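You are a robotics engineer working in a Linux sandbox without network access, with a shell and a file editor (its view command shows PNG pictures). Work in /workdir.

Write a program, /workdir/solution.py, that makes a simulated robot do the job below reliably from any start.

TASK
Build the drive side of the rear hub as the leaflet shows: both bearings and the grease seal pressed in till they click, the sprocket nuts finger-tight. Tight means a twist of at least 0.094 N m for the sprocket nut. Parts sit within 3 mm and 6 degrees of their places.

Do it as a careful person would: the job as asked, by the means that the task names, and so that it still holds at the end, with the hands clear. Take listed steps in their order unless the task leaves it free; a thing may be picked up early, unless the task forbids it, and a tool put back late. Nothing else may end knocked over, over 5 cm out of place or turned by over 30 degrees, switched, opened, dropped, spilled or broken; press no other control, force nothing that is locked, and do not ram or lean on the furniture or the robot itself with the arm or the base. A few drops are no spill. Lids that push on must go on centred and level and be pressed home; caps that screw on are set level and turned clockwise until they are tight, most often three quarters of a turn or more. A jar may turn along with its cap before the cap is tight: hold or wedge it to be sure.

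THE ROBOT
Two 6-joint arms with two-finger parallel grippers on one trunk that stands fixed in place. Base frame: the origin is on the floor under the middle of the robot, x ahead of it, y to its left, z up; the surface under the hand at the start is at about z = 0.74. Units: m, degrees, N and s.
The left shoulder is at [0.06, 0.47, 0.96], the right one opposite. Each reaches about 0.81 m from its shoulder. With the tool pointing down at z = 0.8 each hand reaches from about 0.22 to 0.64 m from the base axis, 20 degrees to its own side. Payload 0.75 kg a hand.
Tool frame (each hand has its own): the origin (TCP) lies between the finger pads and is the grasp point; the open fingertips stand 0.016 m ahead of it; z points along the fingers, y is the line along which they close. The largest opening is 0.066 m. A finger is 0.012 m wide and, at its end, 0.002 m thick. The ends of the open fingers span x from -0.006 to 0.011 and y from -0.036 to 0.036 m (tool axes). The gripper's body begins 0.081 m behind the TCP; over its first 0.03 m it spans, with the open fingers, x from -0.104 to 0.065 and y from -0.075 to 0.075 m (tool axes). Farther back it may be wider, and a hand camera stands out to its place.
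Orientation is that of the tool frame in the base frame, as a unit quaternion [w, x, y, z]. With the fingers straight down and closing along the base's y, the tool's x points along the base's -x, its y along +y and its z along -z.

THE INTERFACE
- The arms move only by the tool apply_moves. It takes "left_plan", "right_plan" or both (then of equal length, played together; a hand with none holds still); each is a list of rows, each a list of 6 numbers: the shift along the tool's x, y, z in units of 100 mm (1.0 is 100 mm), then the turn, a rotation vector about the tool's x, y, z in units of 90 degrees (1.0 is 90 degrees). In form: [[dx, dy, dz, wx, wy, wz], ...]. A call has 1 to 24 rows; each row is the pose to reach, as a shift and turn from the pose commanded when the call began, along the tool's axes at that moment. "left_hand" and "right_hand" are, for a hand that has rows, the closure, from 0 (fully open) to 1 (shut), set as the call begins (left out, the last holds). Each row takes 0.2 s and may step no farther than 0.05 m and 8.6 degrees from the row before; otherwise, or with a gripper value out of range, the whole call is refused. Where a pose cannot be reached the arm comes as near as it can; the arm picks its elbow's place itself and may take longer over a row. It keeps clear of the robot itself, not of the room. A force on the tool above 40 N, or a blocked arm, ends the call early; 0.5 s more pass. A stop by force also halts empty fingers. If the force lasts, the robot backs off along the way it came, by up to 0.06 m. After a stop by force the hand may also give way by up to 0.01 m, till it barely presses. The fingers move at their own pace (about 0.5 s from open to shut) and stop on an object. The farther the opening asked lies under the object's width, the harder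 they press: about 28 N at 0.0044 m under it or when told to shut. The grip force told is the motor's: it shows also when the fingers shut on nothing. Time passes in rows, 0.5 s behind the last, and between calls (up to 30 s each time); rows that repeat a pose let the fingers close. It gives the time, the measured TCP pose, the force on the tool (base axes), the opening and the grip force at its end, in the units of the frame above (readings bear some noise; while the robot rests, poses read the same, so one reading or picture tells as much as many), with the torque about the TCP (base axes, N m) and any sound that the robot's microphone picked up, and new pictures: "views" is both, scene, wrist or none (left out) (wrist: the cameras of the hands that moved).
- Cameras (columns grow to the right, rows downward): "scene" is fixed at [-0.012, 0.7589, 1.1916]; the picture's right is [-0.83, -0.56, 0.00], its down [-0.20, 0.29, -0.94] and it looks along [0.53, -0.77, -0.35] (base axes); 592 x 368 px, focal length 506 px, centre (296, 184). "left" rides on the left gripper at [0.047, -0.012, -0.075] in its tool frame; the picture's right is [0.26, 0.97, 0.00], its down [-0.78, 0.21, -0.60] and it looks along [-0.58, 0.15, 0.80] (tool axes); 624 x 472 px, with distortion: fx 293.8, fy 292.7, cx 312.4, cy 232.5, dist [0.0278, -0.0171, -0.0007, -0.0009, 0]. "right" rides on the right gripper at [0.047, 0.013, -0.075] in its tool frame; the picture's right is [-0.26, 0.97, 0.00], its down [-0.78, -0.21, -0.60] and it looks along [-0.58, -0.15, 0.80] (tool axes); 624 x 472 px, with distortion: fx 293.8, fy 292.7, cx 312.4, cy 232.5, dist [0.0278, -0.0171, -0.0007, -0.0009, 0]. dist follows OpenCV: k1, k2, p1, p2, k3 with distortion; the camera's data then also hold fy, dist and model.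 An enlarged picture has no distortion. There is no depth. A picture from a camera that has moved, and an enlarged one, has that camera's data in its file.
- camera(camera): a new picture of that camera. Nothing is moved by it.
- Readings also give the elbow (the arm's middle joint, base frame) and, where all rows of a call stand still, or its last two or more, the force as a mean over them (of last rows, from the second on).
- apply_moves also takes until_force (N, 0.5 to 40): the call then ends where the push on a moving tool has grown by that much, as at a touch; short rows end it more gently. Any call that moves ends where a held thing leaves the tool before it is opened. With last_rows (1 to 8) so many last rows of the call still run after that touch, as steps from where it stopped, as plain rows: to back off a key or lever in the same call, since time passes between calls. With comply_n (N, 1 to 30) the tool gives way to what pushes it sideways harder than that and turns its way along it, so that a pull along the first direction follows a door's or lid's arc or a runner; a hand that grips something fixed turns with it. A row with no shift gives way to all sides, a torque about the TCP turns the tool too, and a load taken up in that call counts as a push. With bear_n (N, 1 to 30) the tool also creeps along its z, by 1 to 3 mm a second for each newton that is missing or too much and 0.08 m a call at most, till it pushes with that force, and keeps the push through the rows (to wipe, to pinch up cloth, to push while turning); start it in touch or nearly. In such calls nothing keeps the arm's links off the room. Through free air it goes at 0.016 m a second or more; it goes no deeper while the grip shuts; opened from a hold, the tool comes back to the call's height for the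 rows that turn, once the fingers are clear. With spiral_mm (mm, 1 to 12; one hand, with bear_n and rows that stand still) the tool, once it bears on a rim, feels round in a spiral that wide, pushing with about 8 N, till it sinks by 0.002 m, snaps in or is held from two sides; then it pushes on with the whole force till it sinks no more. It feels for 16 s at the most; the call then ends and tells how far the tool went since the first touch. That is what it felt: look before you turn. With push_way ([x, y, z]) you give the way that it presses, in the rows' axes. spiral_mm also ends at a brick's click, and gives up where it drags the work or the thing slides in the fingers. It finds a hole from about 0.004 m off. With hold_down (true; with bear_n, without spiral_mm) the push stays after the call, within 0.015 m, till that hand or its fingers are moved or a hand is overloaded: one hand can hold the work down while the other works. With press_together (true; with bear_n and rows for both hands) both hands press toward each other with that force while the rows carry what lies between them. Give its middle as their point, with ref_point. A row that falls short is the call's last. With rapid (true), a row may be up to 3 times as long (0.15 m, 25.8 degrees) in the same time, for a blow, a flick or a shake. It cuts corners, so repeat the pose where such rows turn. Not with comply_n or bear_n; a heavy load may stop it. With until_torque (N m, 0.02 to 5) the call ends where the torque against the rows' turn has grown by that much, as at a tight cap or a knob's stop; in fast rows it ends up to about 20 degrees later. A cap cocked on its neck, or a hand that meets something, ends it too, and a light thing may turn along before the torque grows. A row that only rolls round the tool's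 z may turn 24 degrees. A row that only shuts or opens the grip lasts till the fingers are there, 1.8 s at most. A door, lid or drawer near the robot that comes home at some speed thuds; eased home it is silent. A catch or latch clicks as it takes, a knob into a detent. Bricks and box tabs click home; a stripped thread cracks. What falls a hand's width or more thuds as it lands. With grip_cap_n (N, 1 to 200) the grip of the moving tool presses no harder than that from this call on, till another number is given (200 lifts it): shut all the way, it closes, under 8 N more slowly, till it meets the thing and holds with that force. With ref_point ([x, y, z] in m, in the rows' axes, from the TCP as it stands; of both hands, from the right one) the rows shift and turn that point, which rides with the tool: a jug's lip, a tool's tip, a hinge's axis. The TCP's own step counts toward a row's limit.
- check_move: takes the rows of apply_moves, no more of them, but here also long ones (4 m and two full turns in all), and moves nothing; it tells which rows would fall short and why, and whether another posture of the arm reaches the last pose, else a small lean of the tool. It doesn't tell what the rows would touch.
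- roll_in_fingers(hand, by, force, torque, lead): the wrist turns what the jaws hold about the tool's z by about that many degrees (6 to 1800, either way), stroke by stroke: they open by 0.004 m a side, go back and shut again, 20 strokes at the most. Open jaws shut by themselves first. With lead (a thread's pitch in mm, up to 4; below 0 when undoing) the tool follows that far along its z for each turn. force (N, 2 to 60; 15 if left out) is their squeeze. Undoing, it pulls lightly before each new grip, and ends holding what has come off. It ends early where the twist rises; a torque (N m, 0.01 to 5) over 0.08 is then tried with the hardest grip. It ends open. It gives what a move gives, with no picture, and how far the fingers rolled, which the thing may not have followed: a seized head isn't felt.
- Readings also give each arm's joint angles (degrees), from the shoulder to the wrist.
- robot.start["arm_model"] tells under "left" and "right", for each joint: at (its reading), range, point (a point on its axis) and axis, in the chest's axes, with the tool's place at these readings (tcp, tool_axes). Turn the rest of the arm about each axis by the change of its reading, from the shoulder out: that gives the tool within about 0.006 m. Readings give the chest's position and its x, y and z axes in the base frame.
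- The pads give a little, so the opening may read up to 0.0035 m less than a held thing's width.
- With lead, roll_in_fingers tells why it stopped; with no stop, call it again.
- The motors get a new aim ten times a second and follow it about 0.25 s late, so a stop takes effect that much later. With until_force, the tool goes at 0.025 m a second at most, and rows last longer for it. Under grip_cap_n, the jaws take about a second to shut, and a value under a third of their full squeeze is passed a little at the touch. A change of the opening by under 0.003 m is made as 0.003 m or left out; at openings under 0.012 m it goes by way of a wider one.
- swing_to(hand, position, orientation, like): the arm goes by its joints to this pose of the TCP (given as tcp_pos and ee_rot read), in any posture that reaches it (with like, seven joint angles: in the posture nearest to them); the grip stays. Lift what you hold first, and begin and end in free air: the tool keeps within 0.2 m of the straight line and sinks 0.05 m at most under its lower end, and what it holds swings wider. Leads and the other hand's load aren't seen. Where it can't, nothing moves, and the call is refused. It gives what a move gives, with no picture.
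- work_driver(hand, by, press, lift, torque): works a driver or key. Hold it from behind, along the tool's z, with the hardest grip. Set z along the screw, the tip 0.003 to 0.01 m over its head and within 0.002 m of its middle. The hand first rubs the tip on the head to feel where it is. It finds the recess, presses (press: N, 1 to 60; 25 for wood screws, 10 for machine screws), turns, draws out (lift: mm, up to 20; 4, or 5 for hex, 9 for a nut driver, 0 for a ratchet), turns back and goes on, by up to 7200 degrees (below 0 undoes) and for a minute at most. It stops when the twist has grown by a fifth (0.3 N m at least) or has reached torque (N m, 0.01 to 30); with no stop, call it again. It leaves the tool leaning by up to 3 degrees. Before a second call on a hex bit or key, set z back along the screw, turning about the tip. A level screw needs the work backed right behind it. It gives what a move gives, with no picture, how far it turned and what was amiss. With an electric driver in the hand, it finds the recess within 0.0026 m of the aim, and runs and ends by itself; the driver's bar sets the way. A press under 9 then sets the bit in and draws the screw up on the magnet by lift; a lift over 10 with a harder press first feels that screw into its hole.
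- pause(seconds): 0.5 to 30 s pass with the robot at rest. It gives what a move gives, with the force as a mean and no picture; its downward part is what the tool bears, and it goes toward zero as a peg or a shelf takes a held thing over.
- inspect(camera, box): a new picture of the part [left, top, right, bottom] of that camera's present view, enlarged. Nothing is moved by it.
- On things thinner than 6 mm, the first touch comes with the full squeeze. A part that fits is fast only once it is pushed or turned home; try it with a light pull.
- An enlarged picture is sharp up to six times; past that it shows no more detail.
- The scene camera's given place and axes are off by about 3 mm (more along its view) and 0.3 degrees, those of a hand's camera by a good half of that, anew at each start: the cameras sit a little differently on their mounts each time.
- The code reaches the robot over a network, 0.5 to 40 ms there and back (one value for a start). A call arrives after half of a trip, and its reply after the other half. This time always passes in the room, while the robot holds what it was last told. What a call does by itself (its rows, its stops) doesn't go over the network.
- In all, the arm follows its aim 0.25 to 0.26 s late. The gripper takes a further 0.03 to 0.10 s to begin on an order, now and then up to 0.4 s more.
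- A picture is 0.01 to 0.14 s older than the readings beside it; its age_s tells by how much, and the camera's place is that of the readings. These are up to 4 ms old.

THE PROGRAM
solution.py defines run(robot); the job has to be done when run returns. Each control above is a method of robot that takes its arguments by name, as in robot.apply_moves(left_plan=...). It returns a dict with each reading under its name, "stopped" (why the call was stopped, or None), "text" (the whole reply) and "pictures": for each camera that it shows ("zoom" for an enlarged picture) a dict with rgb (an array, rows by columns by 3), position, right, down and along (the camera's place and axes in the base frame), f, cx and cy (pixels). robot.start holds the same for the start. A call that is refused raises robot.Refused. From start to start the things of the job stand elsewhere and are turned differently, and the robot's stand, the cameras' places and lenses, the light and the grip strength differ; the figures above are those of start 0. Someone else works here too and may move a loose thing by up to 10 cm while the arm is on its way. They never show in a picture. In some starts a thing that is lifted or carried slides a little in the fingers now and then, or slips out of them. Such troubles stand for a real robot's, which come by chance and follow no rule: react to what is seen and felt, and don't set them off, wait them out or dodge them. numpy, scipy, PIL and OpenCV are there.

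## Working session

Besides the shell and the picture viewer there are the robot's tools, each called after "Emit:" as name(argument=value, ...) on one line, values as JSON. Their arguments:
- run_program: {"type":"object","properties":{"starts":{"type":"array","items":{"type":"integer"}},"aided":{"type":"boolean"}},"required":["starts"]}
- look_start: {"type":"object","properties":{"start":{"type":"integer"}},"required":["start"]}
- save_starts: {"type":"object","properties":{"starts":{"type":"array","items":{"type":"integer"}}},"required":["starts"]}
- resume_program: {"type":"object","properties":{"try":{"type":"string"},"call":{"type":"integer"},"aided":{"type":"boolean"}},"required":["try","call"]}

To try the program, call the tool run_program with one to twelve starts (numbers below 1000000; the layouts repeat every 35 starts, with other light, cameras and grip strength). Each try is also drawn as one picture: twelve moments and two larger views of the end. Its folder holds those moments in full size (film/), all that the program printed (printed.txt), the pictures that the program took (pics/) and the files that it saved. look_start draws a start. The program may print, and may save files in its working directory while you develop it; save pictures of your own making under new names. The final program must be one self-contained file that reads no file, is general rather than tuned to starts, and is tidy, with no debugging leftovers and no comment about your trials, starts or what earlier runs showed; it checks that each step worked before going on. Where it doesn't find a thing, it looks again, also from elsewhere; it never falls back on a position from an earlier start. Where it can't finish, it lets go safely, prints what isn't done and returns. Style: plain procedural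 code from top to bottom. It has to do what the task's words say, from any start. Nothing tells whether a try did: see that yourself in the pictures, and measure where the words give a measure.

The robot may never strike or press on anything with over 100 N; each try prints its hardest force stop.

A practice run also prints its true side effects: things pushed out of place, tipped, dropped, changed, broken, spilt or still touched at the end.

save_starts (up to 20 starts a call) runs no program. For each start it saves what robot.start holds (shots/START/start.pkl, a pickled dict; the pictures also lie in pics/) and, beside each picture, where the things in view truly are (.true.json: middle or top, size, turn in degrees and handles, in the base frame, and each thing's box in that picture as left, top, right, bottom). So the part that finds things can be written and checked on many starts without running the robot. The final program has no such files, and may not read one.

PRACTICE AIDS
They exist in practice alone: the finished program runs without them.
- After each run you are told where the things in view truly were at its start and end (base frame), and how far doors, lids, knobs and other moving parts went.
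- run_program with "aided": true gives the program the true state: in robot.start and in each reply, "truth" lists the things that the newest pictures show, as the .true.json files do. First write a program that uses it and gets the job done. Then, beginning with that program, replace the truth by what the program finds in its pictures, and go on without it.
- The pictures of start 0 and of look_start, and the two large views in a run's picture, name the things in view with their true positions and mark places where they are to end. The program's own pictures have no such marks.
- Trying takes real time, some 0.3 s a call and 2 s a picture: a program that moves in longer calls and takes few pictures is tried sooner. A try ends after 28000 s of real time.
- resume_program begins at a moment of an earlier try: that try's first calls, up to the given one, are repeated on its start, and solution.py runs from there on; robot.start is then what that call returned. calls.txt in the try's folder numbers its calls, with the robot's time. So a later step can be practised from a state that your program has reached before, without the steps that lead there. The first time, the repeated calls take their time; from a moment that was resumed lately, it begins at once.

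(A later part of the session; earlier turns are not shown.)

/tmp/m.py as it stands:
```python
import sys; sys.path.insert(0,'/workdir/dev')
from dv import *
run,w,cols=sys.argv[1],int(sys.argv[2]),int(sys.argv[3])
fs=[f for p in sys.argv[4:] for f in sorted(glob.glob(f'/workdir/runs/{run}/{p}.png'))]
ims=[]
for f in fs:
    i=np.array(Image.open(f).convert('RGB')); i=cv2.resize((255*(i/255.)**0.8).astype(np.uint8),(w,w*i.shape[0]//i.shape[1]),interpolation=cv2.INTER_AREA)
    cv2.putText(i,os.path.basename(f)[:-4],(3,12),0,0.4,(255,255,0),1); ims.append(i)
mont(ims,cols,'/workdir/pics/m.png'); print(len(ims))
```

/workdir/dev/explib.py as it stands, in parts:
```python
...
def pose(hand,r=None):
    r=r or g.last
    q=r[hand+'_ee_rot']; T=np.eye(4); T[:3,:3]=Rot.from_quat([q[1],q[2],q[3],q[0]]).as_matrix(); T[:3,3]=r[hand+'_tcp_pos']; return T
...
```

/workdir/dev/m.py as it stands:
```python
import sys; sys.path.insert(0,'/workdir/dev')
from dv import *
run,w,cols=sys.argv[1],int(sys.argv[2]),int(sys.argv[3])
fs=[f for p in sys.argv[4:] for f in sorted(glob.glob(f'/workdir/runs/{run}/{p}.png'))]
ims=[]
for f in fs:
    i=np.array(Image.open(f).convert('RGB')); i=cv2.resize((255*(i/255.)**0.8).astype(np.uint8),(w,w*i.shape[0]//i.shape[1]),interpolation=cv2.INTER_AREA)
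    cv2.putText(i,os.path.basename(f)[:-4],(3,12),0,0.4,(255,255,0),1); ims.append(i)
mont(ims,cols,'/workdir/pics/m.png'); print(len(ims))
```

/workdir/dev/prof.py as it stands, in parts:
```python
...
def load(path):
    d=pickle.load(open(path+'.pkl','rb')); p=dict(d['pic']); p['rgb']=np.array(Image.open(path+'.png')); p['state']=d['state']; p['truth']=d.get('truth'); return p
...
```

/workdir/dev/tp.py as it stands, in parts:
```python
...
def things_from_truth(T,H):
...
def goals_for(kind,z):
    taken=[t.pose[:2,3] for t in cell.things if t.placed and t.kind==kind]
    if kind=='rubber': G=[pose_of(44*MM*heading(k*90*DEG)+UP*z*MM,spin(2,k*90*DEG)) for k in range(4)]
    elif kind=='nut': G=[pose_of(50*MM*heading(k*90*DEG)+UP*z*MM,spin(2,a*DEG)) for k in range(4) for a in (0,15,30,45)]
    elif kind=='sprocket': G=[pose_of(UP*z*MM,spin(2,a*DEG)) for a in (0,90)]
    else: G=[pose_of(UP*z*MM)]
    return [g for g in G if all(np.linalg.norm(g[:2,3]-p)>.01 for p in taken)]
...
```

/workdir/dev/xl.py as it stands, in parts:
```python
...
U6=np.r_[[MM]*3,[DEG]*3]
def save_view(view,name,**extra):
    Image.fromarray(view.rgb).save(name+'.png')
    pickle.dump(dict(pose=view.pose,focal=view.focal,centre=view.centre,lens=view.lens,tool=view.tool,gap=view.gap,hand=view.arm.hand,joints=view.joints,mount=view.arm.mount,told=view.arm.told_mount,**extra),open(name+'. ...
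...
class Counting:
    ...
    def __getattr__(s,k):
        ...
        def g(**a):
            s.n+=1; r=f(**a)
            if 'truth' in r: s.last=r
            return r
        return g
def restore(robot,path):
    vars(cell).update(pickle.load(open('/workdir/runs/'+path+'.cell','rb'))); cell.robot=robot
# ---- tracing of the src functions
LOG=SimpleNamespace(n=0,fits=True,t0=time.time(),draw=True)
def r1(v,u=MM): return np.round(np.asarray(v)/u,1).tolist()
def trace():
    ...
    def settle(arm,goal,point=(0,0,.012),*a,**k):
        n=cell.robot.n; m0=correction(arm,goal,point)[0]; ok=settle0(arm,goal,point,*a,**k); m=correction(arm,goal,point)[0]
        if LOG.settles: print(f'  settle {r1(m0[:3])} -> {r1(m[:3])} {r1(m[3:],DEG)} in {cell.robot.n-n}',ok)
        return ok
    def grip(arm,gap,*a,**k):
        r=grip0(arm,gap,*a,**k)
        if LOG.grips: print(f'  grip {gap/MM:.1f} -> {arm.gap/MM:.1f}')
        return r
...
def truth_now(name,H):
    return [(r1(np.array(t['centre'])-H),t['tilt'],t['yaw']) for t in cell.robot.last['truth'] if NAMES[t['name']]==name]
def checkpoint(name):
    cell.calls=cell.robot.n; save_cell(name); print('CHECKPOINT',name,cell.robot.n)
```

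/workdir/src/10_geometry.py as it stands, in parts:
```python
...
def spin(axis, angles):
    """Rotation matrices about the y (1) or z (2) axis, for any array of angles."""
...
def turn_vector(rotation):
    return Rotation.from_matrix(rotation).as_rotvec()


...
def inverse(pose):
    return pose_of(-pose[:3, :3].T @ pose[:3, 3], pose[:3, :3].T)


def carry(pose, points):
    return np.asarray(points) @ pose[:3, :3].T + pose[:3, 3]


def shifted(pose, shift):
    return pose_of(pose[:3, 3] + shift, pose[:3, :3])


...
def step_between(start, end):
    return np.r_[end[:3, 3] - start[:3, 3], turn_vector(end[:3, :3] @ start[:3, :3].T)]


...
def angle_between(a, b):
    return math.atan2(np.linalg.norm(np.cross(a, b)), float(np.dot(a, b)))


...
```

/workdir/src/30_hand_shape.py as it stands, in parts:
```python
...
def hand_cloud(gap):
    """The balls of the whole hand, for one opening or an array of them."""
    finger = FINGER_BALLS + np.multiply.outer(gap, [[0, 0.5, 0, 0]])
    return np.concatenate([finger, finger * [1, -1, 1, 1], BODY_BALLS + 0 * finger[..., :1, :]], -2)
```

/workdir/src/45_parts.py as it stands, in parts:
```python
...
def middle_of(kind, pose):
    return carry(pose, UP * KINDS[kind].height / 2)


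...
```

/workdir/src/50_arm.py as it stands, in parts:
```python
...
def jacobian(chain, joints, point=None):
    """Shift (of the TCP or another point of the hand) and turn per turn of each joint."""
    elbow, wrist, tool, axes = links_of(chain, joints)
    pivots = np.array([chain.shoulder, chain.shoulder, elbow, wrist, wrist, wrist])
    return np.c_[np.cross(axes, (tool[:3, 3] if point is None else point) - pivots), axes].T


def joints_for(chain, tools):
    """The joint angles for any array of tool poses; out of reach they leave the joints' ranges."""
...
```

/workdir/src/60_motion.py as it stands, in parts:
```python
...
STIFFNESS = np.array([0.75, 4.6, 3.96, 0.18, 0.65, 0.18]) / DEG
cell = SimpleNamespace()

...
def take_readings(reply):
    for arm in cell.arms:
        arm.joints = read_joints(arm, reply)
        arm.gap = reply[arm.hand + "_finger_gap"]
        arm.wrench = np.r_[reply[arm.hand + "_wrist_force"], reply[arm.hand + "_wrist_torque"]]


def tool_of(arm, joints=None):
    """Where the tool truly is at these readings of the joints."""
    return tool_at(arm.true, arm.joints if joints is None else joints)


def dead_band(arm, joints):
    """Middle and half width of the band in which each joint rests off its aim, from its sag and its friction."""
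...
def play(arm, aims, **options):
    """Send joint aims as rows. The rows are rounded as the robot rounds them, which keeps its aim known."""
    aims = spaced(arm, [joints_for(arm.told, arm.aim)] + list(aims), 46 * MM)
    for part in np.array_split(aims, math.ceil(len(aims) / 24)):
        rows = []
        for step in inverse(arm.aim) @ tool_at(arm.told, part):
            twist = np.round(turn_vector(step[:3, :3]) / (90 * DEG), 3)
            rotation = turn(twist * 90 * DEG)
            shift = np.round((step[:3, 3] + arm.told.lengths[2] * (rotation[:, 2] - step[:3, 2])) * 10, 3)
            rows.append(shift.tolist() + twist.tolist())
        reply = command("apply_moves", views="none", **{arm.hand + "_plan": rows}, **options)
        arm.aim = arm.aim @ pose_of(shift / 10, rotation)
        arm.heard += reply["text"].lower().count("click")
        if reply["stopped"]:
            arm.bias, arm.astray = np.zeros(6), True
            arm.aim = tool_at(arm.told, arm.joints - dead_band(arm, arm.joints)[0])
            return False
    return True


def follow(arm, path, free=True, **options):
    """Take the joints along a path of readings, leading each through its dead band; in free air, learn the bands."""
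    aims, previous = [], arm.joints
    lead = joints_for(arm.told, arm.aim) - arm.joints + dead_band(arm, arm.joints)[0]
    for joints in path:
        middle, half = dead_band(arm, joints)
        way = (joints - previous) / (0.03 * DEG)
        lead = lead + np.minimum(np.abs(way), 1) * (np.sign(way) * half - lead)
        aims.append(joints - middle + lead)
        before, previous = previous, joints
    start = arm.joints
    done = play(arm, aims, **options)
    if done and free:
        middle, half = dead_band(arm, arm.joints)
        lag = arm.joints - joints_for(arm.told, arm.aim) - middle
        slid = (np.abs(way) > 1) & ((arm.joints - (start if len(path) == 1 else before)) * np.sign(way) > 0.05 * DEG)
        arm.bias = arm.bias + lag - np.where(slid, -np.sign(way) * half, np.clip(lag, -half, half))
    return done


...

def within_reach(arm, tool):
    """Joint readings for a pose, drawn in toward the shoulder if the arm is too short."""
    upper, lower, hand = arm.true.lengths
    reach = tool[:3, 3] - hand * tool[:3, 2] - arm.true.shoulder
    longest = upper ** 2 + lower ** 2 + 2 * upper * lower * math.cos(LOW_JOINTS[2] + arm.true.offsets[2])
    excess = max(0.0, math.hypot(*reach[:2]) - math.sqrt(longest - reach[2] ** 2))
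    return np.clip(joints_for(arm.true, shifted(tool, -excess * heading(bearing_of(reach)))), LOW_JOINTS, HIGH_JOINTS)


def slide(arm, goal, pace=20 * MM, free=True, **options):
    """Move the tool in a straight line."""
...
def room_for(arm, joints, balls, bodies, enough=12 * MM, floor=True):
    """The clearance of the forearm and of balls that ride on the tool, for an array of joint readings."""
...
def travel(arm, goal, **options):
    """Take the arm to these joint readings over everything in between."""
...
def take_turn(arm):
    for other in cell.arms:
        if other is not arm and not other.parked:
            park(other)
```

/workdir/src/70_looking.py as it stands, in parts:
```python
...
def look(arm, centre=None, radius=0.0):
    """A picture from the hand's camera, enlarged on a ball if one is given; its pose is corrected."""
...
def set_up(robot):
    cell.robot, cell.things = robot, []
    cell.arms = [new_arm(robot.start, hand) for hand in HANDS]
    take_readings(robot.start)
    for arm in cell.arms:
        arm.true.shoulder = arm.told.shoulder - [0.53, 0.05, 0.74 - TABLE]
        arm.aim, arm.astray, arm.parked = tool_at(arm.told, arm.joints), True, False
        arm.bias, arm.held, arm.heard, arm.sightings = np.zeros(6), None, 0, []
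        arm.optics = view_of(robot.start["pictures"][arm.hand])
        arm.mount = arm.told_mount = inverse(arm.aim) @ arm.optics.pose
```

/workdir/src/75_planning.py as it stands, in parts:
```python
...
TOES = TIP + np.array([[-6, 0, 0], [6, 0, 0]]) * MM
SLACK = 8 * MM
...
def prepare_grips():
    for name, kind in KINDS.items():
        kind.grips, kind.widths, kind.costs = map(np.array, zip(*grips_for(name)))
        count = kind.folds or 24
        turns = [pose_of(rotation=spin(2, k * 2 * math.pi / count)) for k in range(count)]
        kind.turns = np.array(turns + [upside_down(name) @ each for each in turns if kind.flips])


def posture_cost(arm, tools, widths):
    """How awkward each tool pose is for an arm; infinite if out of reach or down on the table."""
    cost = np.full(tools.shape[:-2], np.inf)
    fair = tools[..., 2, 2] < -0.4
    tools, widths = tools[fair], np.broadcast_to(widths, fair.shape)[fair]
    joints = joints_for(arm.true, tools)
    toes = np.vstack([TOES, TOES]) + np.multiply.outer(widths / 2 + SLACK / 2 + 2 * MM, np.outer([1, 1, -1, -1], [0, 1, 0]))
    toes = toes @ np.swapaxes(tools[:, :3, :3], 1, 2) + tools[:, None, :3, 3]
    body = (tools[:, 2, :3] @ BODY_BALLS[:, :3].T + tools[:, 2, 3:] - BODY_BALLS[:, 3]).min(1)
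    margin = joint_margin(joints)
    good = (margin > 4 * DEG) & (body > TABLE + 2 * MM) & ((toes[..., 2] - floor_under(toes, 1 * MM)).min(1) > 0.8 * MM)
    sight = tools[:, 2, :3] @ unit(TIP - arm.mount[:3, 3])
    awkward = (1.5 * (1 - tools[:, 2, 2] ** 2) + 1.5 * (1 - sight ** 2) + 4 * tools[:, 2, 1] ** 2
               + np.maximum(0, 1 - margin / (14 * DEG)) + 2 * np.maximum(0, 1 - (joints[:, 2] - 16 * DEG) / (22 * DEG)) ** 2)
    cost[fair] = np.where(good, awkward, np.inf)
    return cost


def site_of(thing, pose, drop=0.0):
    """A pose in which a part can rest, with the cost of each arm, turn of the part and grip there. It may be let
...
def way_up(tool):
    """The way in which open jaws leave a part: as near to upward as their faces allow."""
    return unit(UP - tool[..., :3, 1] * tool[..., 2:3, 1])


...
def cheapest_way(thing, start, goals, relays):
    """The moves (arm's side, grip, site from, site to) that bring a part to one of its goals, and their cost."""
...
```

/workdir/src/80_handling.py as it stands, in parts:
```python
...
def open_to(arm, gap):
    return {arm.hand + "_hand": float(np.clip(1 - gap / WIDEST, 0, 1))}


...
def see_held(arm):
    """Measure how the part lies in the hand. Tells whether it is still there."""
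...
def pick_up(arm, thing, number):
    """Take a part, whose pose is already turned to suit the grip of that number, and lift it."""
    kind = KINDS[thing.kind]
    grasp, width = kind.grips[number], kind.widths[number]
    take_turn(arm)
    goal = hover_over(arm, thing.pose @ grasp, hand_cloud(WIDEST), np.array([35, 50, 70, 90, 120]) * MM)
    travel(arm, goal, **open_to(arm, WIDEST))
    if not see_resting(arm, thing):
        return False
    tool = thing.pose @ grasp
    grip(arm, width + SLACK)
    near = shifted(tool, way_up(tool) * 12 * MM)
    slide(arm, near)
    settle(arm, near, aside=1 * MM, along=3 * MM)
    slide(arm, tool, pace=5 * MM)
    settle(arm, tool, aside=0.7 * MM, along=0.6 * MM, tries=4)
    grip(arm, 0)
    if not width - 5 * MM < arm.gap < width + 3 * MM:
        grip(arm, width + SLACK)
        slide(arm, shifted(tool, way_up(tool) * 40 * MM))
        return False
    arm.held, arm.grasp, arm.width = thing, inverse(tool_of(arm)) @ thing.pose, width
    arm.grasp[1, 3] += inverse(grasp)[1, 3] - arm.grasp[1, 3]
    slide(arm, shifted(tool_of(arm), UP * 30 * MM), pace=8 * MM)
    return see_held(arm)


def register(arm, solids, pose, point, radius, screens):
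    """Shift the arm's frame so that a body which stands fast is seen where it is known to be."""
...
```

Emit:
resume_program(try="019_start1", call=97)

```text
start 1: the program ran to its end; ended at 490 s after 420 calls; force stops 0; side effects: hub tube is still touched; picture: runs/022_start1/film.png
truly, at the start (base frame, m): distance tube middle [0.356, 0.171, 0.772], turned 154.0 degrees; sealing ring middle [0.55, 0.4, 0.765], turned -90.0 degrees; cush rubber middle [0.445, 0.25, 0.759], turned -90.0 degrees; cush rubber middle [0.489, 0.302, 0.759], turned -91.0 degrees; cush rubber middle [0.445, 0.374, 0.759], turned -90.0 degrees; cush rubber middle [0.445, 0.436, 0.759], turned -90.0 degrees; flanged sleeve middle [0.273, 0.319, 0.75], turned 25.0 degrees; sprocket carrier middle [0.525, -0.085, 0.769], turned -90.0 degrees; axle collar middle [0.377, 0.344, 0.759], turned -89.0 degrees; rear sprocket middle [0.373, -0.17, 0.762], turned -90.0 degrees; hub bearing middle [0.606, 0.307, 0.753], turned 154.0 degrees; carrier bearing middle [0.604, -0.254, 0.754], turned -46.0 degrees; grease seal middle [0.459, -0.22, 0.753], turned -76.0 degrees; sprocket nut middle [0.342, 0.466, 0.754], turned -159.0 degrees; sprocket nut middle [0.353, 0.005, 0.754], turned 11.0 degrees; sprocket nut middle [0.516, 0.235, 0.754], turned 123.0 degrees
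truly, at the end (base frame, m): distance tube middle [0.461, 0.122, 0.93], turned -160.0 degrees; sealing ring middle [0.55, 0.4, 0.765], turned -90.0 degrees; cush rubber middle [0.445, 0.25, 0.759], turned -90.0 degrees; cush rubber middle [0.445, 0.374, 0.759], turned -90.0 degrees; cush rubber middle [0.445, 0.436, 0.759], turned -90.0 degrees; flanged sleeve middle [0.273, 0.319, 0.75], turned 25.0 degrees; sprocket carrier middle [0.525, -0.085, 0.769], turned -90.0 degrees; axle collar middle [0.377, 0.344, 0.759], turned -89.0 degrees; rear sprocket middle [0.373, -0.17, 0.762], turned -90.0 degrees; hub bearing middle [0.606, 0.307, 0.753], turned 154.0 degrees; carrier bearing middle [0.604, -0.254, 0.754], turned -46.0 degrees; grease seal middle [0.459, -0.22, 0.753], turned -76.0 degrees; sprocket nut middle [0.32, 0.187, 0.754], turned -15.0 degrees; rear hub middle [0.48, 0.1, 0.813], turned -90.0 degrees; hub job board middle [0.445, 0.1, 0.754], turned -90.0 degrees; leaflet middle [0.762, 0.115, 0.873], turned -94.0 degrees
0 23 old1 lat [0.9 1.4 1.6 1.2 1. ] z [2.  3.3 4.1 2.4 1.4] ok 0.18
0 24 old.4 lat [0.7 1.1 1.2 0.7 1.2] z [2.4 2.6 3.  1.1 1.7] ok 0.25
0 23 centre lat [1.1 1.1 0.7 0.6 0.6] z [1.6 2.  1.3 1.5 1.2] ok 0.43
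0 25 keep lat [0.7 0.6 0.8 0.7 0.6] z [3.1 1.3 1.9 1.1 2. ] ok 0.61
0 25 mix lat [1.  0.8 0.8 0.8 0.8] z [1.8 1.7 1.1 2.5 1.6] ok 0.21
1 41 old1 lat [1.1 1.1 1.5 1.4 1.1] z [3.  2.4 2.  1.5 0.9] ok 0.11
1 41 old.4 lat [0.6 0.9 0.3 0.6 0.7] z [2.6 2.4 0.6 0.8 1.4] ok 0.43
1 40 centre lat [0.7 1.  0.9 0.8 0.6] z [1.6 1.2 0.9 0.9 1.4] ok 0.5
1 41 keep lat [1.  1.1 0.8 0.9 1.1] z [1.8 2.3 0.9 1.9 1.1] ok 0.43
1 40 mix lat [0.9 0.8 0.7 0.8 0.6] z [2.  1.1 1.8 1.6 1.6] ok 0.36
```

```bash
cd /workdir; python3 - <<'E'
s=open('src/60_motion.py').read()
a=s.index('def follow'); b=s.index('def within_reach')
s=s[:a]+'''def follow(arm, path, free=True, load=0.0, **options):
    """Take the joints along a path of readings, leading each through its dead band and by the give that a load
    (joint torques) causes. In free air, learn where the bands lie."""
    aims, previous = [], arm.joints
    lead = joints_for(arm.told, arm.aim) - arm.joints + dead_band(arm, arm.joints)[0]
    for joints in path:
        middle, half = dead_band(arm, joints)
        way = (joints - previous) / (0.03 * DEG)
        lead = np.clip(lead, -half, half)
        lead = lead + np.minimum(np.abs(way), 1) * (np.sign(way) * half - lead)
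        aims.append(joints - middle + lead + load / STIFFNESS)
        before, previous = previous, joints
    done = play(arm, aims, **options)
    if done and free:
        middle, half = dead_band(arm, arm.joints)
        lag, moved = arm.joints - joints_for(arm.told, arm.aim) - middle, arm.joints - before
        slid = (np.abs(moved) > 0.4 * LEAST_STEP) & ((len(path) == 1) | (moved * way > 0) & (np.abs(way) > 1))
        arm.bias = arm.bias + 0.45 * (lag - np.where(slid, -np.sign(moved) * half, np.clip(lag, -half, half)))
    return done


def miss_of(arm, goal, point):
    tool = tool_of(arm)
    return np.r_[carry(goal, point) - carry(tool, point), turn_vector(goal[:3, :3] @ tool[:3, :3].T)]


def correction(arm, goal, point):
    """Joint steps that mend a small miss. A joint sticks and then jumps, so as few as will do are used."""
    weights = 1 / np.r_[0.4 * MM, 0.4 * MM, 0.8 * MM, [0.6 * DEG] * 3]
    slopes = jacobian(arm.true, arm.joints, carry(tool_of(arm), point)) * weights[:, None]
    miss, choices = miss_of(arm, goal, point) * weights, []
    for used in itertools.product((0, 1), repeat=6):
        chosen = slopes * used
        step = np.linalg.solve(chosen.T @ chosen + np.eye(6) / (2 * DEG) ** 2, chosen.T @ miss)
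        step = np.sign(step) * np.maximum(np.abs(step), 0.8 * LEAST_STEP) * used
        choices.append((((miss - slopes @ step) ** 2).sum() + ((0.35 * chosen * LEAST_STEP) ** 2).sum(), step))
    return min(choices, key=lambda choice: choice[0])[1]


def settle(arm, goal, point=(0, 0, 0.012), aside=0.7 * MM, along=1.2 * MM, tries=8):
    """Close in on a pose until a point of the tool is within `aside` across and `along` in height."""
    for attempt in range(tries + 1):
        miss, slack = miss_of(arm, goal, point), 1 + 0.06 * attempt
        if np.hypot(*miss[:2]) < aside * slack and abs(miss[2]) < along * slack and np.linalg.norm(miss[3:]) < 1.5 * DEG:
            return True
        joints = np.clip(arm.joints + correction(arm, goal, point), LOW_JOINTS - 3 * DEG, HIGH_JOINTS + 3 * DEG)
        if attempt == tries or not follow(arm, [joints]):
            return False


'''+s[b:]
s=s.replace("cell = SimpleNamespace()","LEAST_STEP = np.array([0.1, 0.25, 0.3, 0.35, 0.27, 0.2]) * DEG\ncell = SimpleNamespace()")
s=s.replace('''        arm.wrench = np.r_[reply[arm.hand + "_wrist_force"], reply[arm.hand + "_wrist_torque"]]
''','''        arm.wrench = np.r_[reply[arm.hand + "_wrist_force"], reply[arm.hand + "_wrist_torque"]]
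    cell.clicks += "click" in reply["text"].lower()
''').replace('''        arm.heard += reply["text"].lower().count("click")
''','')
open('src/60_motion.py','w').write(s)
s=open('src/70_looking.py').read()
s=s.replace("cell.robot, cell.things = robot, []","cell.robot, cell.things, cell.clicks = robot, [], 0").replace("arm.bias, arm.held, arm.heard, arm.sightings = np.zeros(6), None, 0, []","arm.bias, arm.held, arm.sightings = np.zeros(6), None, []")
open('src/70_looking.py','w').write(s)
s=open('src/75_planning.py').read()
s=s.replace("2 * np.maximum(0, 1 - (joints[:, 2] - 16 * DEG) / (22 * DEG)) ** 2)","3 * np.maximum(0, 1 - (joints[:, 2] - 16 * DEG) / (36 * DEG)) ** 2)")
open('src/75_planning.py','w').write(s)
s=open('src/80_handling.py').read()
s=s.replace('''    settle(arm, near, aside=1 * MM, along=3 * MM)
    slide(arm, tool, pace=5 * MM)
    settle(arm, tool, aside=0.7 * MM, along=0.6 * MM, tries=4)
''','''    settle(arm, near, aside=1.2 * MM, along=4 * MM)
    slide(arm, shifted(tool, UP * 1 * MM), pace=5 * MM)
    settle(arm, tool, aside=1.2 * MM, along=0.8 * MM)
''')
s+='''

def seen_from_above(arm, seat):
    """Tie the arm's frame to what a seat belongs to."""
    others = [(KINDS[thing.kind].solids, thing.pose) for thing in cell.things if thing.placed]
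    return register(arm, HUB, ORIGIN, UP * 70 * MM, 90 * MM, others)


def set_down(arm, goal, seat, release):
    """Lower the held part toward a pose, feel it in past its seat's entry and let go `release` above the pose."""
    thing = arm.held
    foot = np.r_[middle_of(thing.kind, goal)[:2], carry(goal, KINDS[thing.kind].skin)[:, 2].min()]

    def tool_for(rise):
        return shifted(goal, UP * rise) @ inverse(arm.grasp)

    def point():
        return carry(arm.grasp @ inverse(goal), foot)

    def rise_now():
        return carry(tool_of(arm), point())[2] - foot[2]

    over, entry = seat.over - foot[2], seat.entry - foot[2]
    travel(arm, within_reach(arm, tool_for(over + 16 * MM)))
    settle(arm, tool_for(over + 10 * MM), point(), aside=1.5 * MM, along=4 * MM)
    for attempt in range(6):
        if not see_held(arm):
            return False
        seen_from_above(arm, seat)
        if rise_now() > entry + 20 * MM:
            settle(arm, tool_for(over + 6 * MM), point(), aside=1 * MM, along=3 * MM)
            slide(arm, tool_for(entry + 8 * MM), pace=5 * MM)
            seen_from_above(arm, seat)
        settle(arm, tool_for(entry + 4 * MM), point(), aside=0.6 * MM, along=1.5 * MM)
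        depth = min(entry - release, 9 * MM)
        for extra in (1 * MM, 4 * MM, 8 * MM):
            if rise_now() > entry - 0.6 * depth:
                slide(arm, tool_for(entry - depth - extra), pace=3 * MM, free=False)
        if rise_now() < entry - 0.6 * depth:
            break
        slide(arm, tool_for(entry + 9 * MM), pace=5 * MM, free=False)
    else:
        return False
    for extra in (0, 2 * MM, 5 * MM):
        if rise_now() > release + 1.5 * MM:
            slide(arm, tool_for(release - extra), pace=4 * MM, free=False)
    let_go(arm, goal)
    return True


def let_go(arm, pose):
    arm.held.pose, arm.held = pose, None
    grip(arm, arm.width + SLACK)
    tool = tool_of(arm)
    slide(arm, shifted(tool, way_up(tool) * 45 * MM), pace=7 * MM)


def press_home(point, gap, start):
    """Press with both fingertips, `gap` apart, on a part whose top is at height `start` and belongs at a point."""
    azimuth, tilt, roll = (grid.ravel() * DEG for grid in np.meshgrid(range(0, 360, 10), range(9, 58, 3), (0, 180)))
    tools = np.tile(np.eye(4), (len(tilt), 1, 1))
    tools[:, :3, :3] = spin(2, azimuth) @ spin(1, math.pi - tilt) @ spin(2, roll)
    toes = TOES[(tools[:, 2, :3] @ TOES.T).argmin(1)]
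    tools[:, :3, 3] = point - np.einsum("nij,nj->ni", tools[:, :3, :3], toes)
    costs = np.array([posture_cost(arm, tools, gap) + 4 * np.sin(tilt) ** 2 + 0.7 * arm.parked for arm in cell.arms])
    bodies = [(HUB, ORIGIN)] + [(KINDS[thing.kind].solids, thing.pose) for thing in cell.things if thing.placed]
    for side, k in np.array(np.unravel_index(np.argsort(costs, axis=None), costs.shape)).T[:np.isfinite(costs).sum()]:
        arm = cell.arms[side]
        path = joints_for(arm.true, np.array([shifted(tools[k], UP * rise * MM) for rise in (1, 12, 25, 45)]))
        if room_for(arm, path, hand_cloud(gap), bodies, 3 * MM).min() > 0.8 * MM:
            break
    else:
        return False
    take_turn(arm)
    tool, toe, clicks = tools[k], toes[k], cell.clicks
    travel(arm, path[-1], **open_to(arm, gap))
    seen_from_above(arm, None)
    near = shifted(tool, UP * (start - point[2] + 6 * MM))
    slide(arm, near, pace=8 * MM)
    settle(arm, near, toe, aside=0.8 * MM, along=3 * MM)
    slide(arm, shifted(near, -UP * 7 * MM), pace=3 * MM, free=False)
    for force in range(3, 45, 3):
        here = shifted(tool, UP * (carry(tool_of(arm), toe)[2] - point[2]))
        joints = within_reach(arm, shifted(here, -UP * 0.5 * MM))
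        follow(arm, [joints], free=False, load=-force * jacobian(arm.true, joints, carry(here, toe))[2])
        print(force, np.round(miss_of(arm, tool, toe) / np.r_[[MM] * 3, [DEG] * 3], 1), arm.wrench[:3], cell.clicks)
        if cell.clicks > clicks or arm.astray:
            break
    follow(arm, [arm.joints], free=False)
    slide(arm, shifted(tool, UP * 45 * MM), pace=8 * MM)
    return cell.clicks > clicks
'''
open('src/80_handling.py','w').write(s)
s=open('dev/xl.py').read()
s=s.replace("correction(arm,goal,point)[0]","miss_of(arm,goal,point)").replace("cell.robot=robot\n# ----","cell.robot=robot\n    if not hasattr(cell,'clicks'): cell.clicks=0\n# ----")
s=s.replace("            if 'truth' in r: s.last=r\n","            if 'truth' in r: s.last=r\n            extra=[l for l in r.get('text','').split('\\n') if not any(l.startswith(p) for p in ('time_s','left_','right_','chest','picture','zoom','camera'))and l.strip()]\n            if (extra or r.get('stopped')) and k not in('inspect','camera'): print('  !!',s.n,k,r.get('stopped'),' | '.join(extra)[:260])\n")
open('dev/xl.py','w').write(s)
E
cat > dev/seq.py <<'E'
from tp import *
import xl
SEATS={'tube':(26,129,129,34),'hub bearing':(74,129,129,13),'rubber':(61,84,84,15),'O-ring':(80,129,86,6),'sleeve':(86,129,129,4),'carrier':(68.8,129,81,2),'carrier bearing':(88.5,129,107.5,21),'seal':(100.5,129,107.5,9),'collar':(100.5,129,129,8),'sprocket':(90.4,129,108.8,19),'nut':(104,109,108.8,2)}
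def begin(robot,path,truthrun=None,n=None):
    restore(Counting(robot,0),path); cell.robot.n=n or cell.calls; trace(); prepare_grips()
    if truthrun:
        T,cell.H=pickle.load(open(f'/workdir/runs/{truthrun}/truth.pkl','rb')); cell.things=things_from_truth(T,cell.H)
def place(kind):
    z,over,entry,drop=SEATS[kind]; K=KINDS[kind]; best=None
    for th in [t for t in cell.things if t.kind==kind and not t.placed]:
        mv,c=cheapest_way(th,site_of(th,th.pose),[site_of(th,g,drop*MM) for g in goals_for(kind,z)],[])
        if mv and (best is None or c<best[0]): best=(c,th,mv)
    c,th,mv=best; side,g,a,b=mv[0]; arm=cell.arms[side]; ta=a.cost[side,:,g].argmin(); tb=b.cost[side,:,g].argmin(); goal=b.pose@K.turns[tb]
    print('==',kind,arm.hand,f'cost {c-5:.1f} tilt {angle_between((goal@K.grips[g])[:3,2],-UP)/DEG:.0f} rise {b.rise[side,tb,g]/MM:.0f}')
    th.pose=th.pose@K.turns[ta]
    assert pick_up(arm,th,g)
    print('  grasp err',r1(step_between(K.grips[g],inverse(arm.grasp))/U6,1),'held at',r1(middle_of(kind,tool_of(arm)@arm.grasp)),truth_now(kind,cell.H)[:4])
    ok=set_down(arm,goal,SimpleNamespace(over=over*MM,entry=entry*MM),b.rise[side,tb,g]); th.placed=True
    peek(arm,kind); assert ok
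    return th,arm
def peek(arm,kind,r=.05):
    LOG.n+=1; save_view(dv.look(arm,UP*.09,r),f'f{LOG.n:03d}'); print(f'  f{LOG.n:03d} now',truth_now(kind,cell.H))
E
tail -1 runs/017_start0/calls.txt
cat > solution.py <<'E'
import sys; sys.path.insert(0,'/workdir/dev')
from seq import *
def run(robot):
    begin(robot,'017_start0/cal','017_start0',len(open('/workdir/runs/017_start0/calls.txt').readlines()))
    place('tube'); th,arm=place('hub bearing'); checkpoint('brg')
    print(press_home(UP*.086,.028,.098)); peek(arm,'hub bearing'); checkpoint('pressed')
E
```

```text
83 96.5 s inspect
```

Emit:
resume_program(try="017_start0", call=83, aided=true)

```text
start 0: the program crashed; ended at 165 s after 51 calls; force stops 0; side effects: hub bearing is still touched; picture: runs/023_start0/film.png
truly, at the start (base frame, m): distance tube middle [0.63, 0.356, 0.772], turned -63.0 degrees; sealing ring middle [0.6, 0.3, 0.765], turned -90.0 degrees; cush rubber middle [0.46, 0.147, 0.759], turned 121.0 degrees; cush rubber middle [0.473, 0.337, 0.759], turned -98.0 degrees; cush rubber middle [0.503, 0.24, 0.759], turned 101.0 degrees; cush rubber middle [0.393, 0.245, 0.759], turned 92.0 degrees; flanged sleeve middle [0.356, 0.146, 0.756], turned -144.0 degrees; sprocket carrier middle [0.575, -0.185, 0.769], turned -90.0 degrees; axle collar middle [0.346, 0.085, 0.759], turned 138.0 degrees; rear sprocket middle [0.423, -0.27, 0.762], turned -90.0 degrees; hub bearing middle [0.643, 0.251, 0.755], turned 49.0 degrees; carrier bearing middle [0.657, -0.305, 0.753], turned -119.0 degrees; grease seal middle [0.517, -0.301, 0.753], turned 2.0 degrees; sprocket nut middle [0.404, 0.067, 0.754], turned -90.0 degrees; sprocket nut middle [0.351, -0.093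, 0.754], turned -132.0 degrees; sprocket nut middle [0.561, 0.16, 0.754], turned -86.0 degrees
truly, at the end (base frame, m): distance tube middle [0.53, 0.0, 0.798], turned -126.0 degrees; sealing ring middle [0.6, 0.3, 0.765], turned -90.0 degrees; cush rubber middle [0.46, 0.147, 0.759], turned 121.0 degrees; cush rubber middle [0.473, 0.337, 0.759], turned -98.0 degrees; cush rubber middle [0.503, 0.24, 0.759], turned 101.0 degrees; cush rubber middle [0.393, 0.245, 0.759], turned 92.0 degrees; flanged sleeve middle [0.356, 0.146, 0.756], turned -144.0 degrees; sprocket carrier middle [0.575, -0.185, 0.769], turned -90.0 degrees; axle collar middle [0.346, 0.085, 0.759], turned 138.0 degrees; rear sprocket middle [0.423, -0.27, 0.762], turned -90.0 degrees; hub bearing middle [0.531, 0.0, 0.893], turned 35.0 degrees; carrier bearing middle [0.657, -0.305, 0.753], turned -119.0 degrees; grease seal middle [0.517, -0.301, 0.753], turned 2.0 degrees; sprocket nut middle [0.404, 0.067, 0.754], turned -90.0 degrees; sprocket nut middle [0.561, 0.16, 0.754], turned -86.0 degrees; sprocket nut middle [0.577, 0.124, 0.754], turned 99.0 degrees
290.0, -50.0]
  grip 45.0 -> 44.6
  !! 117 apply_moves None left joints allow a turn about the tool's z of: [290.0, -50.0]
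  settle [0.2, -0.7, -0.7] -> [0.2, -0.7, -0.7] [0.0, -0.1, -0.0] in 0 True
  !! 118 apply_moves None left joints allow a turn about the tool's z of: [290.0, -50.0]
  !! 119 apply_moves None left joints allow a turn about the tool's z of: [290.0, -50.0]
  settle [0.2, 0.6, -2.2] -> [0.1, 0.7, 0.0] [-0.0, 0.0, 0.0] in 1 True
  !! 120 apply_moves None left joints allow a turn about the tool's z of: [290.0, -50.0]
  grip 0.0 -> 36.0
  !! 121 apply_moves None left joints allow a turn about the tool's z of: [290.0, -50.0]
  f007 see_held hub bearing share 0.97 n437 d [-0.7, 0.6, -0.6] [0.3, -0.0, 0.0]
  grasp err [1.5, 0.1, 0.5, -0.1, -0.2, -0.1] held at [112.5, 251.4, 37.0] [([113.0, 251.0, 35.0], 0, 49.0)]
  !! 123 apply_moves None left joints allow a turn about the tool's z of: [320.0, -20.0]
  !! 124 apply_moves None left joints allow a turn about the tool's z of: [320.0, -20.0]
  settle [1.3, 2.6, -9.0] -> [0.7, 0.4, -1.5] [0.0, -0.1, 0.1] in 1 True
  f008 see_held hub bearing share 0.97 n438 d [0.0, -0.0, -0.0] [0.1, -0.0, -0.0]
  f009 register hub share 0.91 n623 d [0.3, -0.2, 0.0] [-0.0, 0.0, 0.0]
  !! 127 apply_moves None left joints allow a turn about the tool's z of: [320.0, -20.0]
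  !! 128 apply_moves None left joints allow a turn about the tool's z of: [320.0, -20.0]
  settle [1.0, 0.2, -7.5] -> [-0.3, -0.3, 1.4] [-0.2, -0.4, -0.2] in 2 True
  !! 129 apply_moves None left joints allow a turn about the tool's z of: [320.0, -20.0]
  !! 130 apply_moves None left joints allow a turn about the tool's z of: [320.0, -20.0]
  !! 131 apply_moves None left joints allow a turn about the tool's z of: [320.0, -20.0]
  !! 132 apply_moves None left joints allow a turn about the tool's z of: [320.0, -20.0]
  f010 see_held hub bearing share 0.30 n416 d [0.6, -1.3, 0.0] [-1.3, -0.4, 0.0]
  f011 now [([1.0, 0.0, 144.0], 20, 35.0)]
Traceback (most recent call last):
  File "solution.py", line 5, in run
    place('tube'); th,arm=place('hub bearing'); checkpoint('brg')
                          ~~~~~^^^^^^^^^^^^^^^
  File "/workdir/dev/seq.py", line 19, in place
    peek(arm,kind); assert ok
                           ^^
AssertionError
```

```bash
cd /workdir; sed -i "s/'time_s','left_','right_',/'time_s','left_','right_','left joints','right joints',/" dev/xl.py; grep -v '!!' runs/023_start0/printed.txt | head -24;  python3 dev/m.py 023_start0 624 3 'f00[5-9]' 'f010'
```

```text
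== tube left cost 4.5 tilt 36 rise 26
  f001 see_resting tube share 0.99 n306 d [0.8, 1.1, 4.3] [0.2, -0.2, -0.0]
  grip 27.5 -> 27.9
  settle [-0.7, 1.0, -2.0] -> [-0.4, -0.8, 0.3] [-0.3, 0.0, -0.1] in 1 True
  settle [-0.1, 0.2, -1.9] -> [0.9, -0.0, -0.0] [0.0, -0.1, 0.1] in 2 True
  grip 0.0 -> 18.6
  f002 see_held tube share 0.99 n212 d [-1.2, 0.1, -0.5] [0.5, 0.0, -0.0]
  grasp err [0.4, 0.0, 0.3, -0.6, 0.2, 0.1] held at [98.9, 357.8, 56.1] [([100.0, 357.0, 53.0], 1, -63.0)]
  settle [0.1, -0.7, -8.3] -> [-0.5, 0.7, -0.7] [-0.1, 0.1, -0.2] in 1 True
  f003 see_held tube share 0.92 n215 d [-0.0, 0.0, -0.0] [0.0, 0.1, -0.0]
  f004 register hub share 0.94 n736 d [-0.5, 0.5, 0.4] [0.1, -0.0, -0.0]
  settle [-1.0, 1.0, -6.3] -> [-0.4, -0.3, -1.7] [-0.5, -0.1, -0.2] in 5 True
  grip 27.5 -> 27.6
  f005 now [([0.0, 0.0, 49.0], 0, -126.0)]
== hub bearing left cost 2.7 tilt 36 rise 12
  f006 see_resting hub bearing share 0.96 n499 d [0.7, 0.4, 2.4] [-0.3, -0.0, -0.0]
  grip 45.0 -> 44.6
  settle [0.2, -0.7, -0.7] -> [0.2, -0.7, -0.7] [0.0, -0.1, -0.0] in 0 True
  settle [0.2, 0.6, -2.2] -> [0.1, 0.7, 0.0] [-0.0, 0.0, 0.0] in 1 True
  grip 0.0 -> 36.0
  f007 see_held hub bearing share 0.97 n437 d [-0.7, 0.6, -0.6] [0.3, -0.0, 0.0]
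  grasp err [1.5, 0.1, 0.5, -0.1, -0.2, -0.1] held at [112.5, 251.4, 37.0] [([113.0, 251.0, 35.0], 0, 49.0)]
  settle [1.3, 2.6, -9.0] -> [0.7, 0.4, -1.5] [0.0, -0.1, 0.1] in 1 True
  f008 see_held hub bearing share 0.97 n438 d [0.0, -0.0, -0.0] [0.1, -0.0, -0.0]
6
```

View /workdir/pics/m.png

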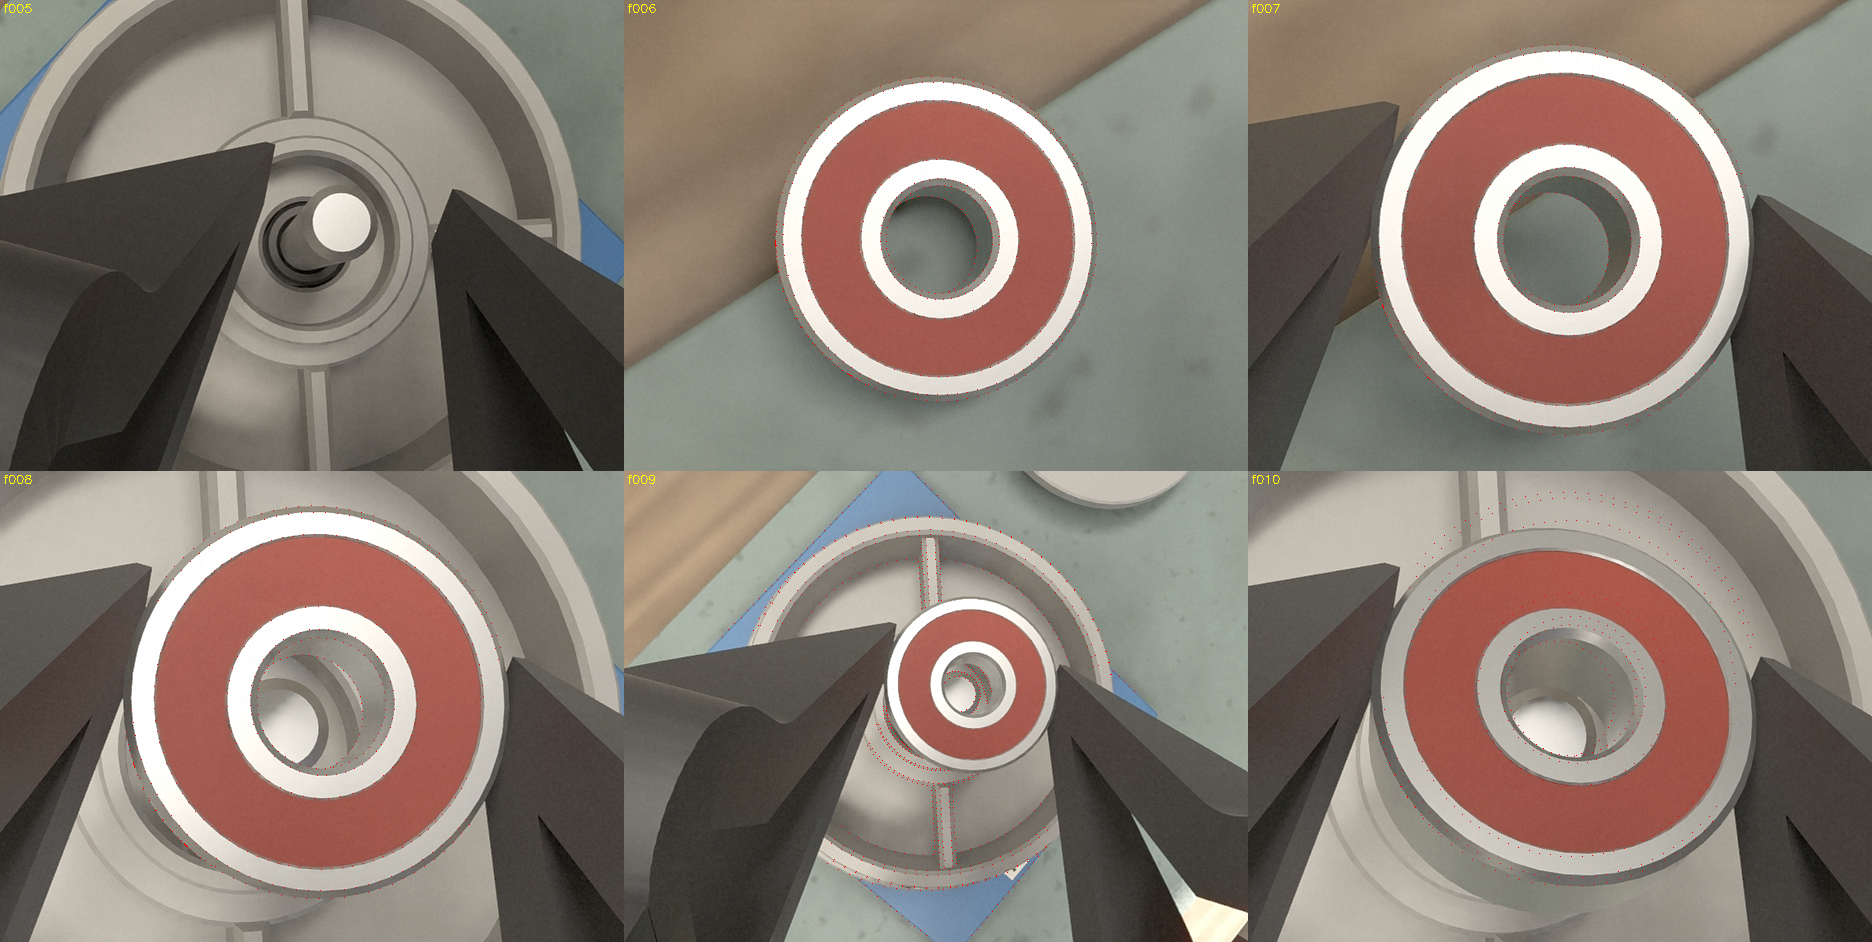

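```bash
cd /workdir; cat > solution.py <<'E'
import sys; sys.path.insert(0,'/workdir/dev')
from seq import *
def run(robot):
    begin(robot,'017_start0/cal','017_start0',83); LOG.settles=LOG.grips=LOG.fits=False
    place('tube'); checkpoint('tube')
    def probe(arm,goal,seat,release):
        checkpoint('held'); kind=arm.held.kind
        foot=np.r_[0,0,carry(goal,KINDS[kind].skin)[:,2].min()]
        T=lambda z,o=(0,0): shifted(goal,np.r_[np.array(o)*MM,z*MM-foot[2]])@inverse(arm.grasp)
        P=lambda: carry(arm.grasp@inverse(goal),foot); at=lambda: carry(tool_of(arm),P())
        travel(arm,within_reach(arm,T(145))); g0=arm.grasp
        for o in ((0,0),(0,0),(0,0),(.7,0),(0,.7),(-.7,0),(0,-.7),(1.3,0),(0,1.3),(-1.3,0),(0,-1.3)):
            settle(arm,T(134,o),P(),aside=.5*MM,along=1.5*MM); see_held(arm); seen_from_above(arm,None)
            est=middle_of(kind,tool_of(arm)@arm.grasp); tr=truth_now(kind,cell.H)[0]
            out=[r1(at())]
            for z in (131,129,127,125):
                follow(arm,[arm.joints+correction(arm,T(z,o),P())],free=z>130); out.append(r1(at()))
            see_held(arm); LOG.n+=1; save_view(look(arm,UP*.135,.03),f'f{LOG.n:03d}')
            print(o,'est-truth',r1(est/MM-tr[0],1),*out,truth_now(kind,cell.H)[0],'pivot',r1(step_between(g0,arm.grasp)[3:],DEG))
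            slide(arm,T(139),pace=4*MM,free=False)
        sys.exit()
    import seq; seq.set_down=probe
    place('hub bearing')
E
```

```text
(no output)
```

Emit:
resume_program(try="017_start0", call=83, aided=true)

```text
start 0: the program ran to its end; ended at 238 s after 184 calls; force stops 0; side effects: hub bearing is still touched; picture: runs/024_start0/film.png
truly, at the start (base frame, m): distance tube middle [0.63, 0.356, 0.772], turned -63.0 degrees; sealing ring middle [0.6, 0.3, 0.765], turned -90.0 degrees; cush rubber middle [0.46, 0.147, 0.759], turned 121.0 degrees; cush rubber middle [0.473, 0.337, 0.759], turned -98.0 degrees; cush rubber middle [0.503, 0.24, 0.759], turned 101.0 degrees; cush rubber middle [0.393, 0.245, 0.759], turned 92.0 degrees; flanged sleeve middle [0.356, 0.146, 0.756], turned -144.0 degrees; sprocket carrier middle [0.575, -0.185, 0.769], turned -90.0 degrees; axle collar middle [0.346, 0.085, 0.759], turned 138.0 degrees; rear sprocket middle [0.423, -0.27, 0.762], turned -90.0 degrees; hub bearing middle [0.643, 0.251, 0.755], turned 49.0 degrees; carrier bearing middle [0.657, -0.305, 0.753], turned -119.0 degrees; grease seal middle [0.517, -0.301, 0.753], turned 2.0 degrees; sprocket nut middle [0.404, 0.067, 0.754], turned -90.0 degrees; sprocket nut middle [0.351, -0.093, 0.754], turned -132.0 degrees; sprocket nut middle [0.561, 0.16, 0.754], turned -86.0 degrees
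truly, at the end (base frame, m): distance tube middle [0.53, 0.0, 0.798], turned -138.0 degrees; sealing ring middle [0.6, 0.3, 0.765], turned -90.0 degrees; cush rubber middle [0.46, 0.147, 0.759], turned 121.0 degrees; cush rubber middle [0.473, 0.337, 0.759], turned -98.0 degrees; cush rubber middle [0.503, 0.24, 0.759], turned 101.0 degrees; cush rubber middle [0.393, 0.245, 0.759], turned 92.0 degrees; flanged sleeve middle [0.356, 0.146, 0.756], turned -144.0 degrees; sprocket carrier middle [0.575, -0.185, 0.769], turned -90.0 degrees; axle collar middle [0.346, 0.085, 0.759], turned 138.0 degrees; rear sprocket middle [0.423, -0.27, 0.762], turned -90.0 degrees; hub bearing middle [0.531, -0.002, 0.893], turned 38.0 degrees; carrier bearing middle [0.657, -0.305, 0.753], turned -119.0 degrees; grease seal middle [0.517, -0.301, 0.753], turned 2.0 degrees; sprocket nut middle [0.404, 0.067, 0.754], turned -90.0 degrees; sprocket nut middle [0.351, -0.093, 0.754], turned -132.0 degrees; sprocket nut middle [0.561, 0.16, 0.754], turned -86.0 degrees
== tube left cost 4.5 tilt 36 rise 26
  grasp err [1.6, 0.1, 0.9, -0.7, -0.2, -0.3] held at [99.9, 356.5, 56.7] [([100.0, 356.0, 53.0], 1, -63.0)]
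  f001 now [([0.0, 0.0, 49.0], 0, -138.0)]
CHECKPOINT tube 110
== hub bearing left cost 2.7 tilt 36 rise 12
  grasp err [1.4, 0.1, 0.8, -0.2, -0.2, 0.1] held at [113.6, 252.2, 37.6] [([114.0, 252.0, 36.0], 0, 50.0)]
CHECKPOINT held 119
(0, 0) est-truth [-0.7, 0.4, 0.8] [0.3, 0.4, 132.8] [0.3, 0.1, 131.8] [0.4, -0.0, 129.4] [0.7, 0.1, 128.2] [0.1, 0.2, 127.4] ([1.0, 0.0, 132.0], 1, 38.0) pivot [-0.1, 0.2, -0.1]
(0, 0) est-truth [0.7, -1.0, 6.1] [0.7, -1.0, 135.1] [0.0, 0.4, 128.8] [-0.5, 0.5, 127.5] [-0.6, 0.5, 127.0] [-0.0, 0.1, 126.3] ([0.0, 0.0, 131.0], 3, 38.0) pivot [-0.5, -2.6, -0.4]
(0, 0) est-truth [-0.9, 0.4, 1.2] [0.0, 0.4, 132.2] [0.4, -0.4, 132.0] [0.3, -0.6, 129.9] [0.3, -0.5, 128.2] [-0.4, 0.4, 126.9] ([1.0, 0.0, 132.0], 1, 38.0) pivot [-0.4, -3.6, -0.4]
(0.7, 0) est-truth [-1.0, 0.5, 1.0] [1.0, -0.5, 134.0] [0.4, 0.2, 130.1] [0.3, 0.1, 129.1] [-0.1, -0.0, 127.2] [0.7, -0.9, 127.0] ([1.0, -1.0, 132.0], 5, 39.0) pivot [-0.6, -8.1, -0.5]
(0, 0.7) est-truth [-0.4, 0.5, 1.1] [-0.6, 1.8, 132.1] [0.9, 1.1, 131.0] [0.9, 1.7, 128.8] [1.0, 0.5, 129.5] [0.6, 0.1, 127.8] ([1.0, -1.0, 133.0], 0, 39.0) pivot [-0.7, -10.6, -0.6]
(-0.7, 0) est-truth [-0.3, 0.1, 1.2] [-1.3, 0.1, 134.2] [0.1, -0.2, 132.5] [-1.7, 0.3, 128.4] [-0.9, -0.2, 128.1] [-0.4, 0.2, 127.6] ([1.0, -1.0, 132.0], 0, 39.0) pivot [-0.7, -10.7, -0.6]
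(0, -0.7) est-truth [-0.4, 0.0, 0.2] [0.6, -0.9, 132.2] [-0.5, -1.0, 132.1] [0.7, 0.1, 130.4] [1.0, 0.1, 128.4] [1.1, 0.1, 128.1] ([2.0, 0.0, 133.0], 0, 39.0) pivot [-0.7, -10.7, -0.6]
(1.3, 0) est-truth [-0.9, 0.3, 1.1] [1.1, 0.3, 134.1] [0.6, -0.6, 131.5] [1.1, 0.2, 128.3] [1.2, 0.3, 128.2] [1.2, -0.1, 128.0] ([2.0, -1.0, 133.0], 1, 39.0) pivot [-0.7, -10.9, -0.6]
(0, 1.3) est-truth [-0.7, 0.2, 1.4] [0.2, 1.3, 133.4] [-0.7, 0.5, 131.9] [0.3, 1.7, 129.2] [-0.0, 1.0, 128.2] [-0.7, 1.0, 124.6] ([0.0, 0.0, 129.0], 1, 39.0) pivot [-0.8, -11.5, -0.7]
(-1.3, 0) est-truth [0.1, 0.8, 1.0] [-0.8, 0.9, 134.0] [-4.0, -0.8, 129.4] [-2.0, -0.8, 130.0] [-0.3, 0.2, 128.2] [-0.2, 0.5, 126.7] ([0.0, 0.0, 132.0], 0, 39.0) pivot [-0.8, -11.4, -0.7]
(0, -1.3) est-truth [-0.9, 0.7, 0.9] [0.1, -1.3, 134.9] [0.2, -1.4, 133.9] [-0.1, -0.9, 129.1] [-0.1, -1.1, 128.5] [0.0, -1.5, 128.1] ([1.0, -2.0, 133.0], 3, 38.0) pivot [-0.8, -13.9, -0.8]
```

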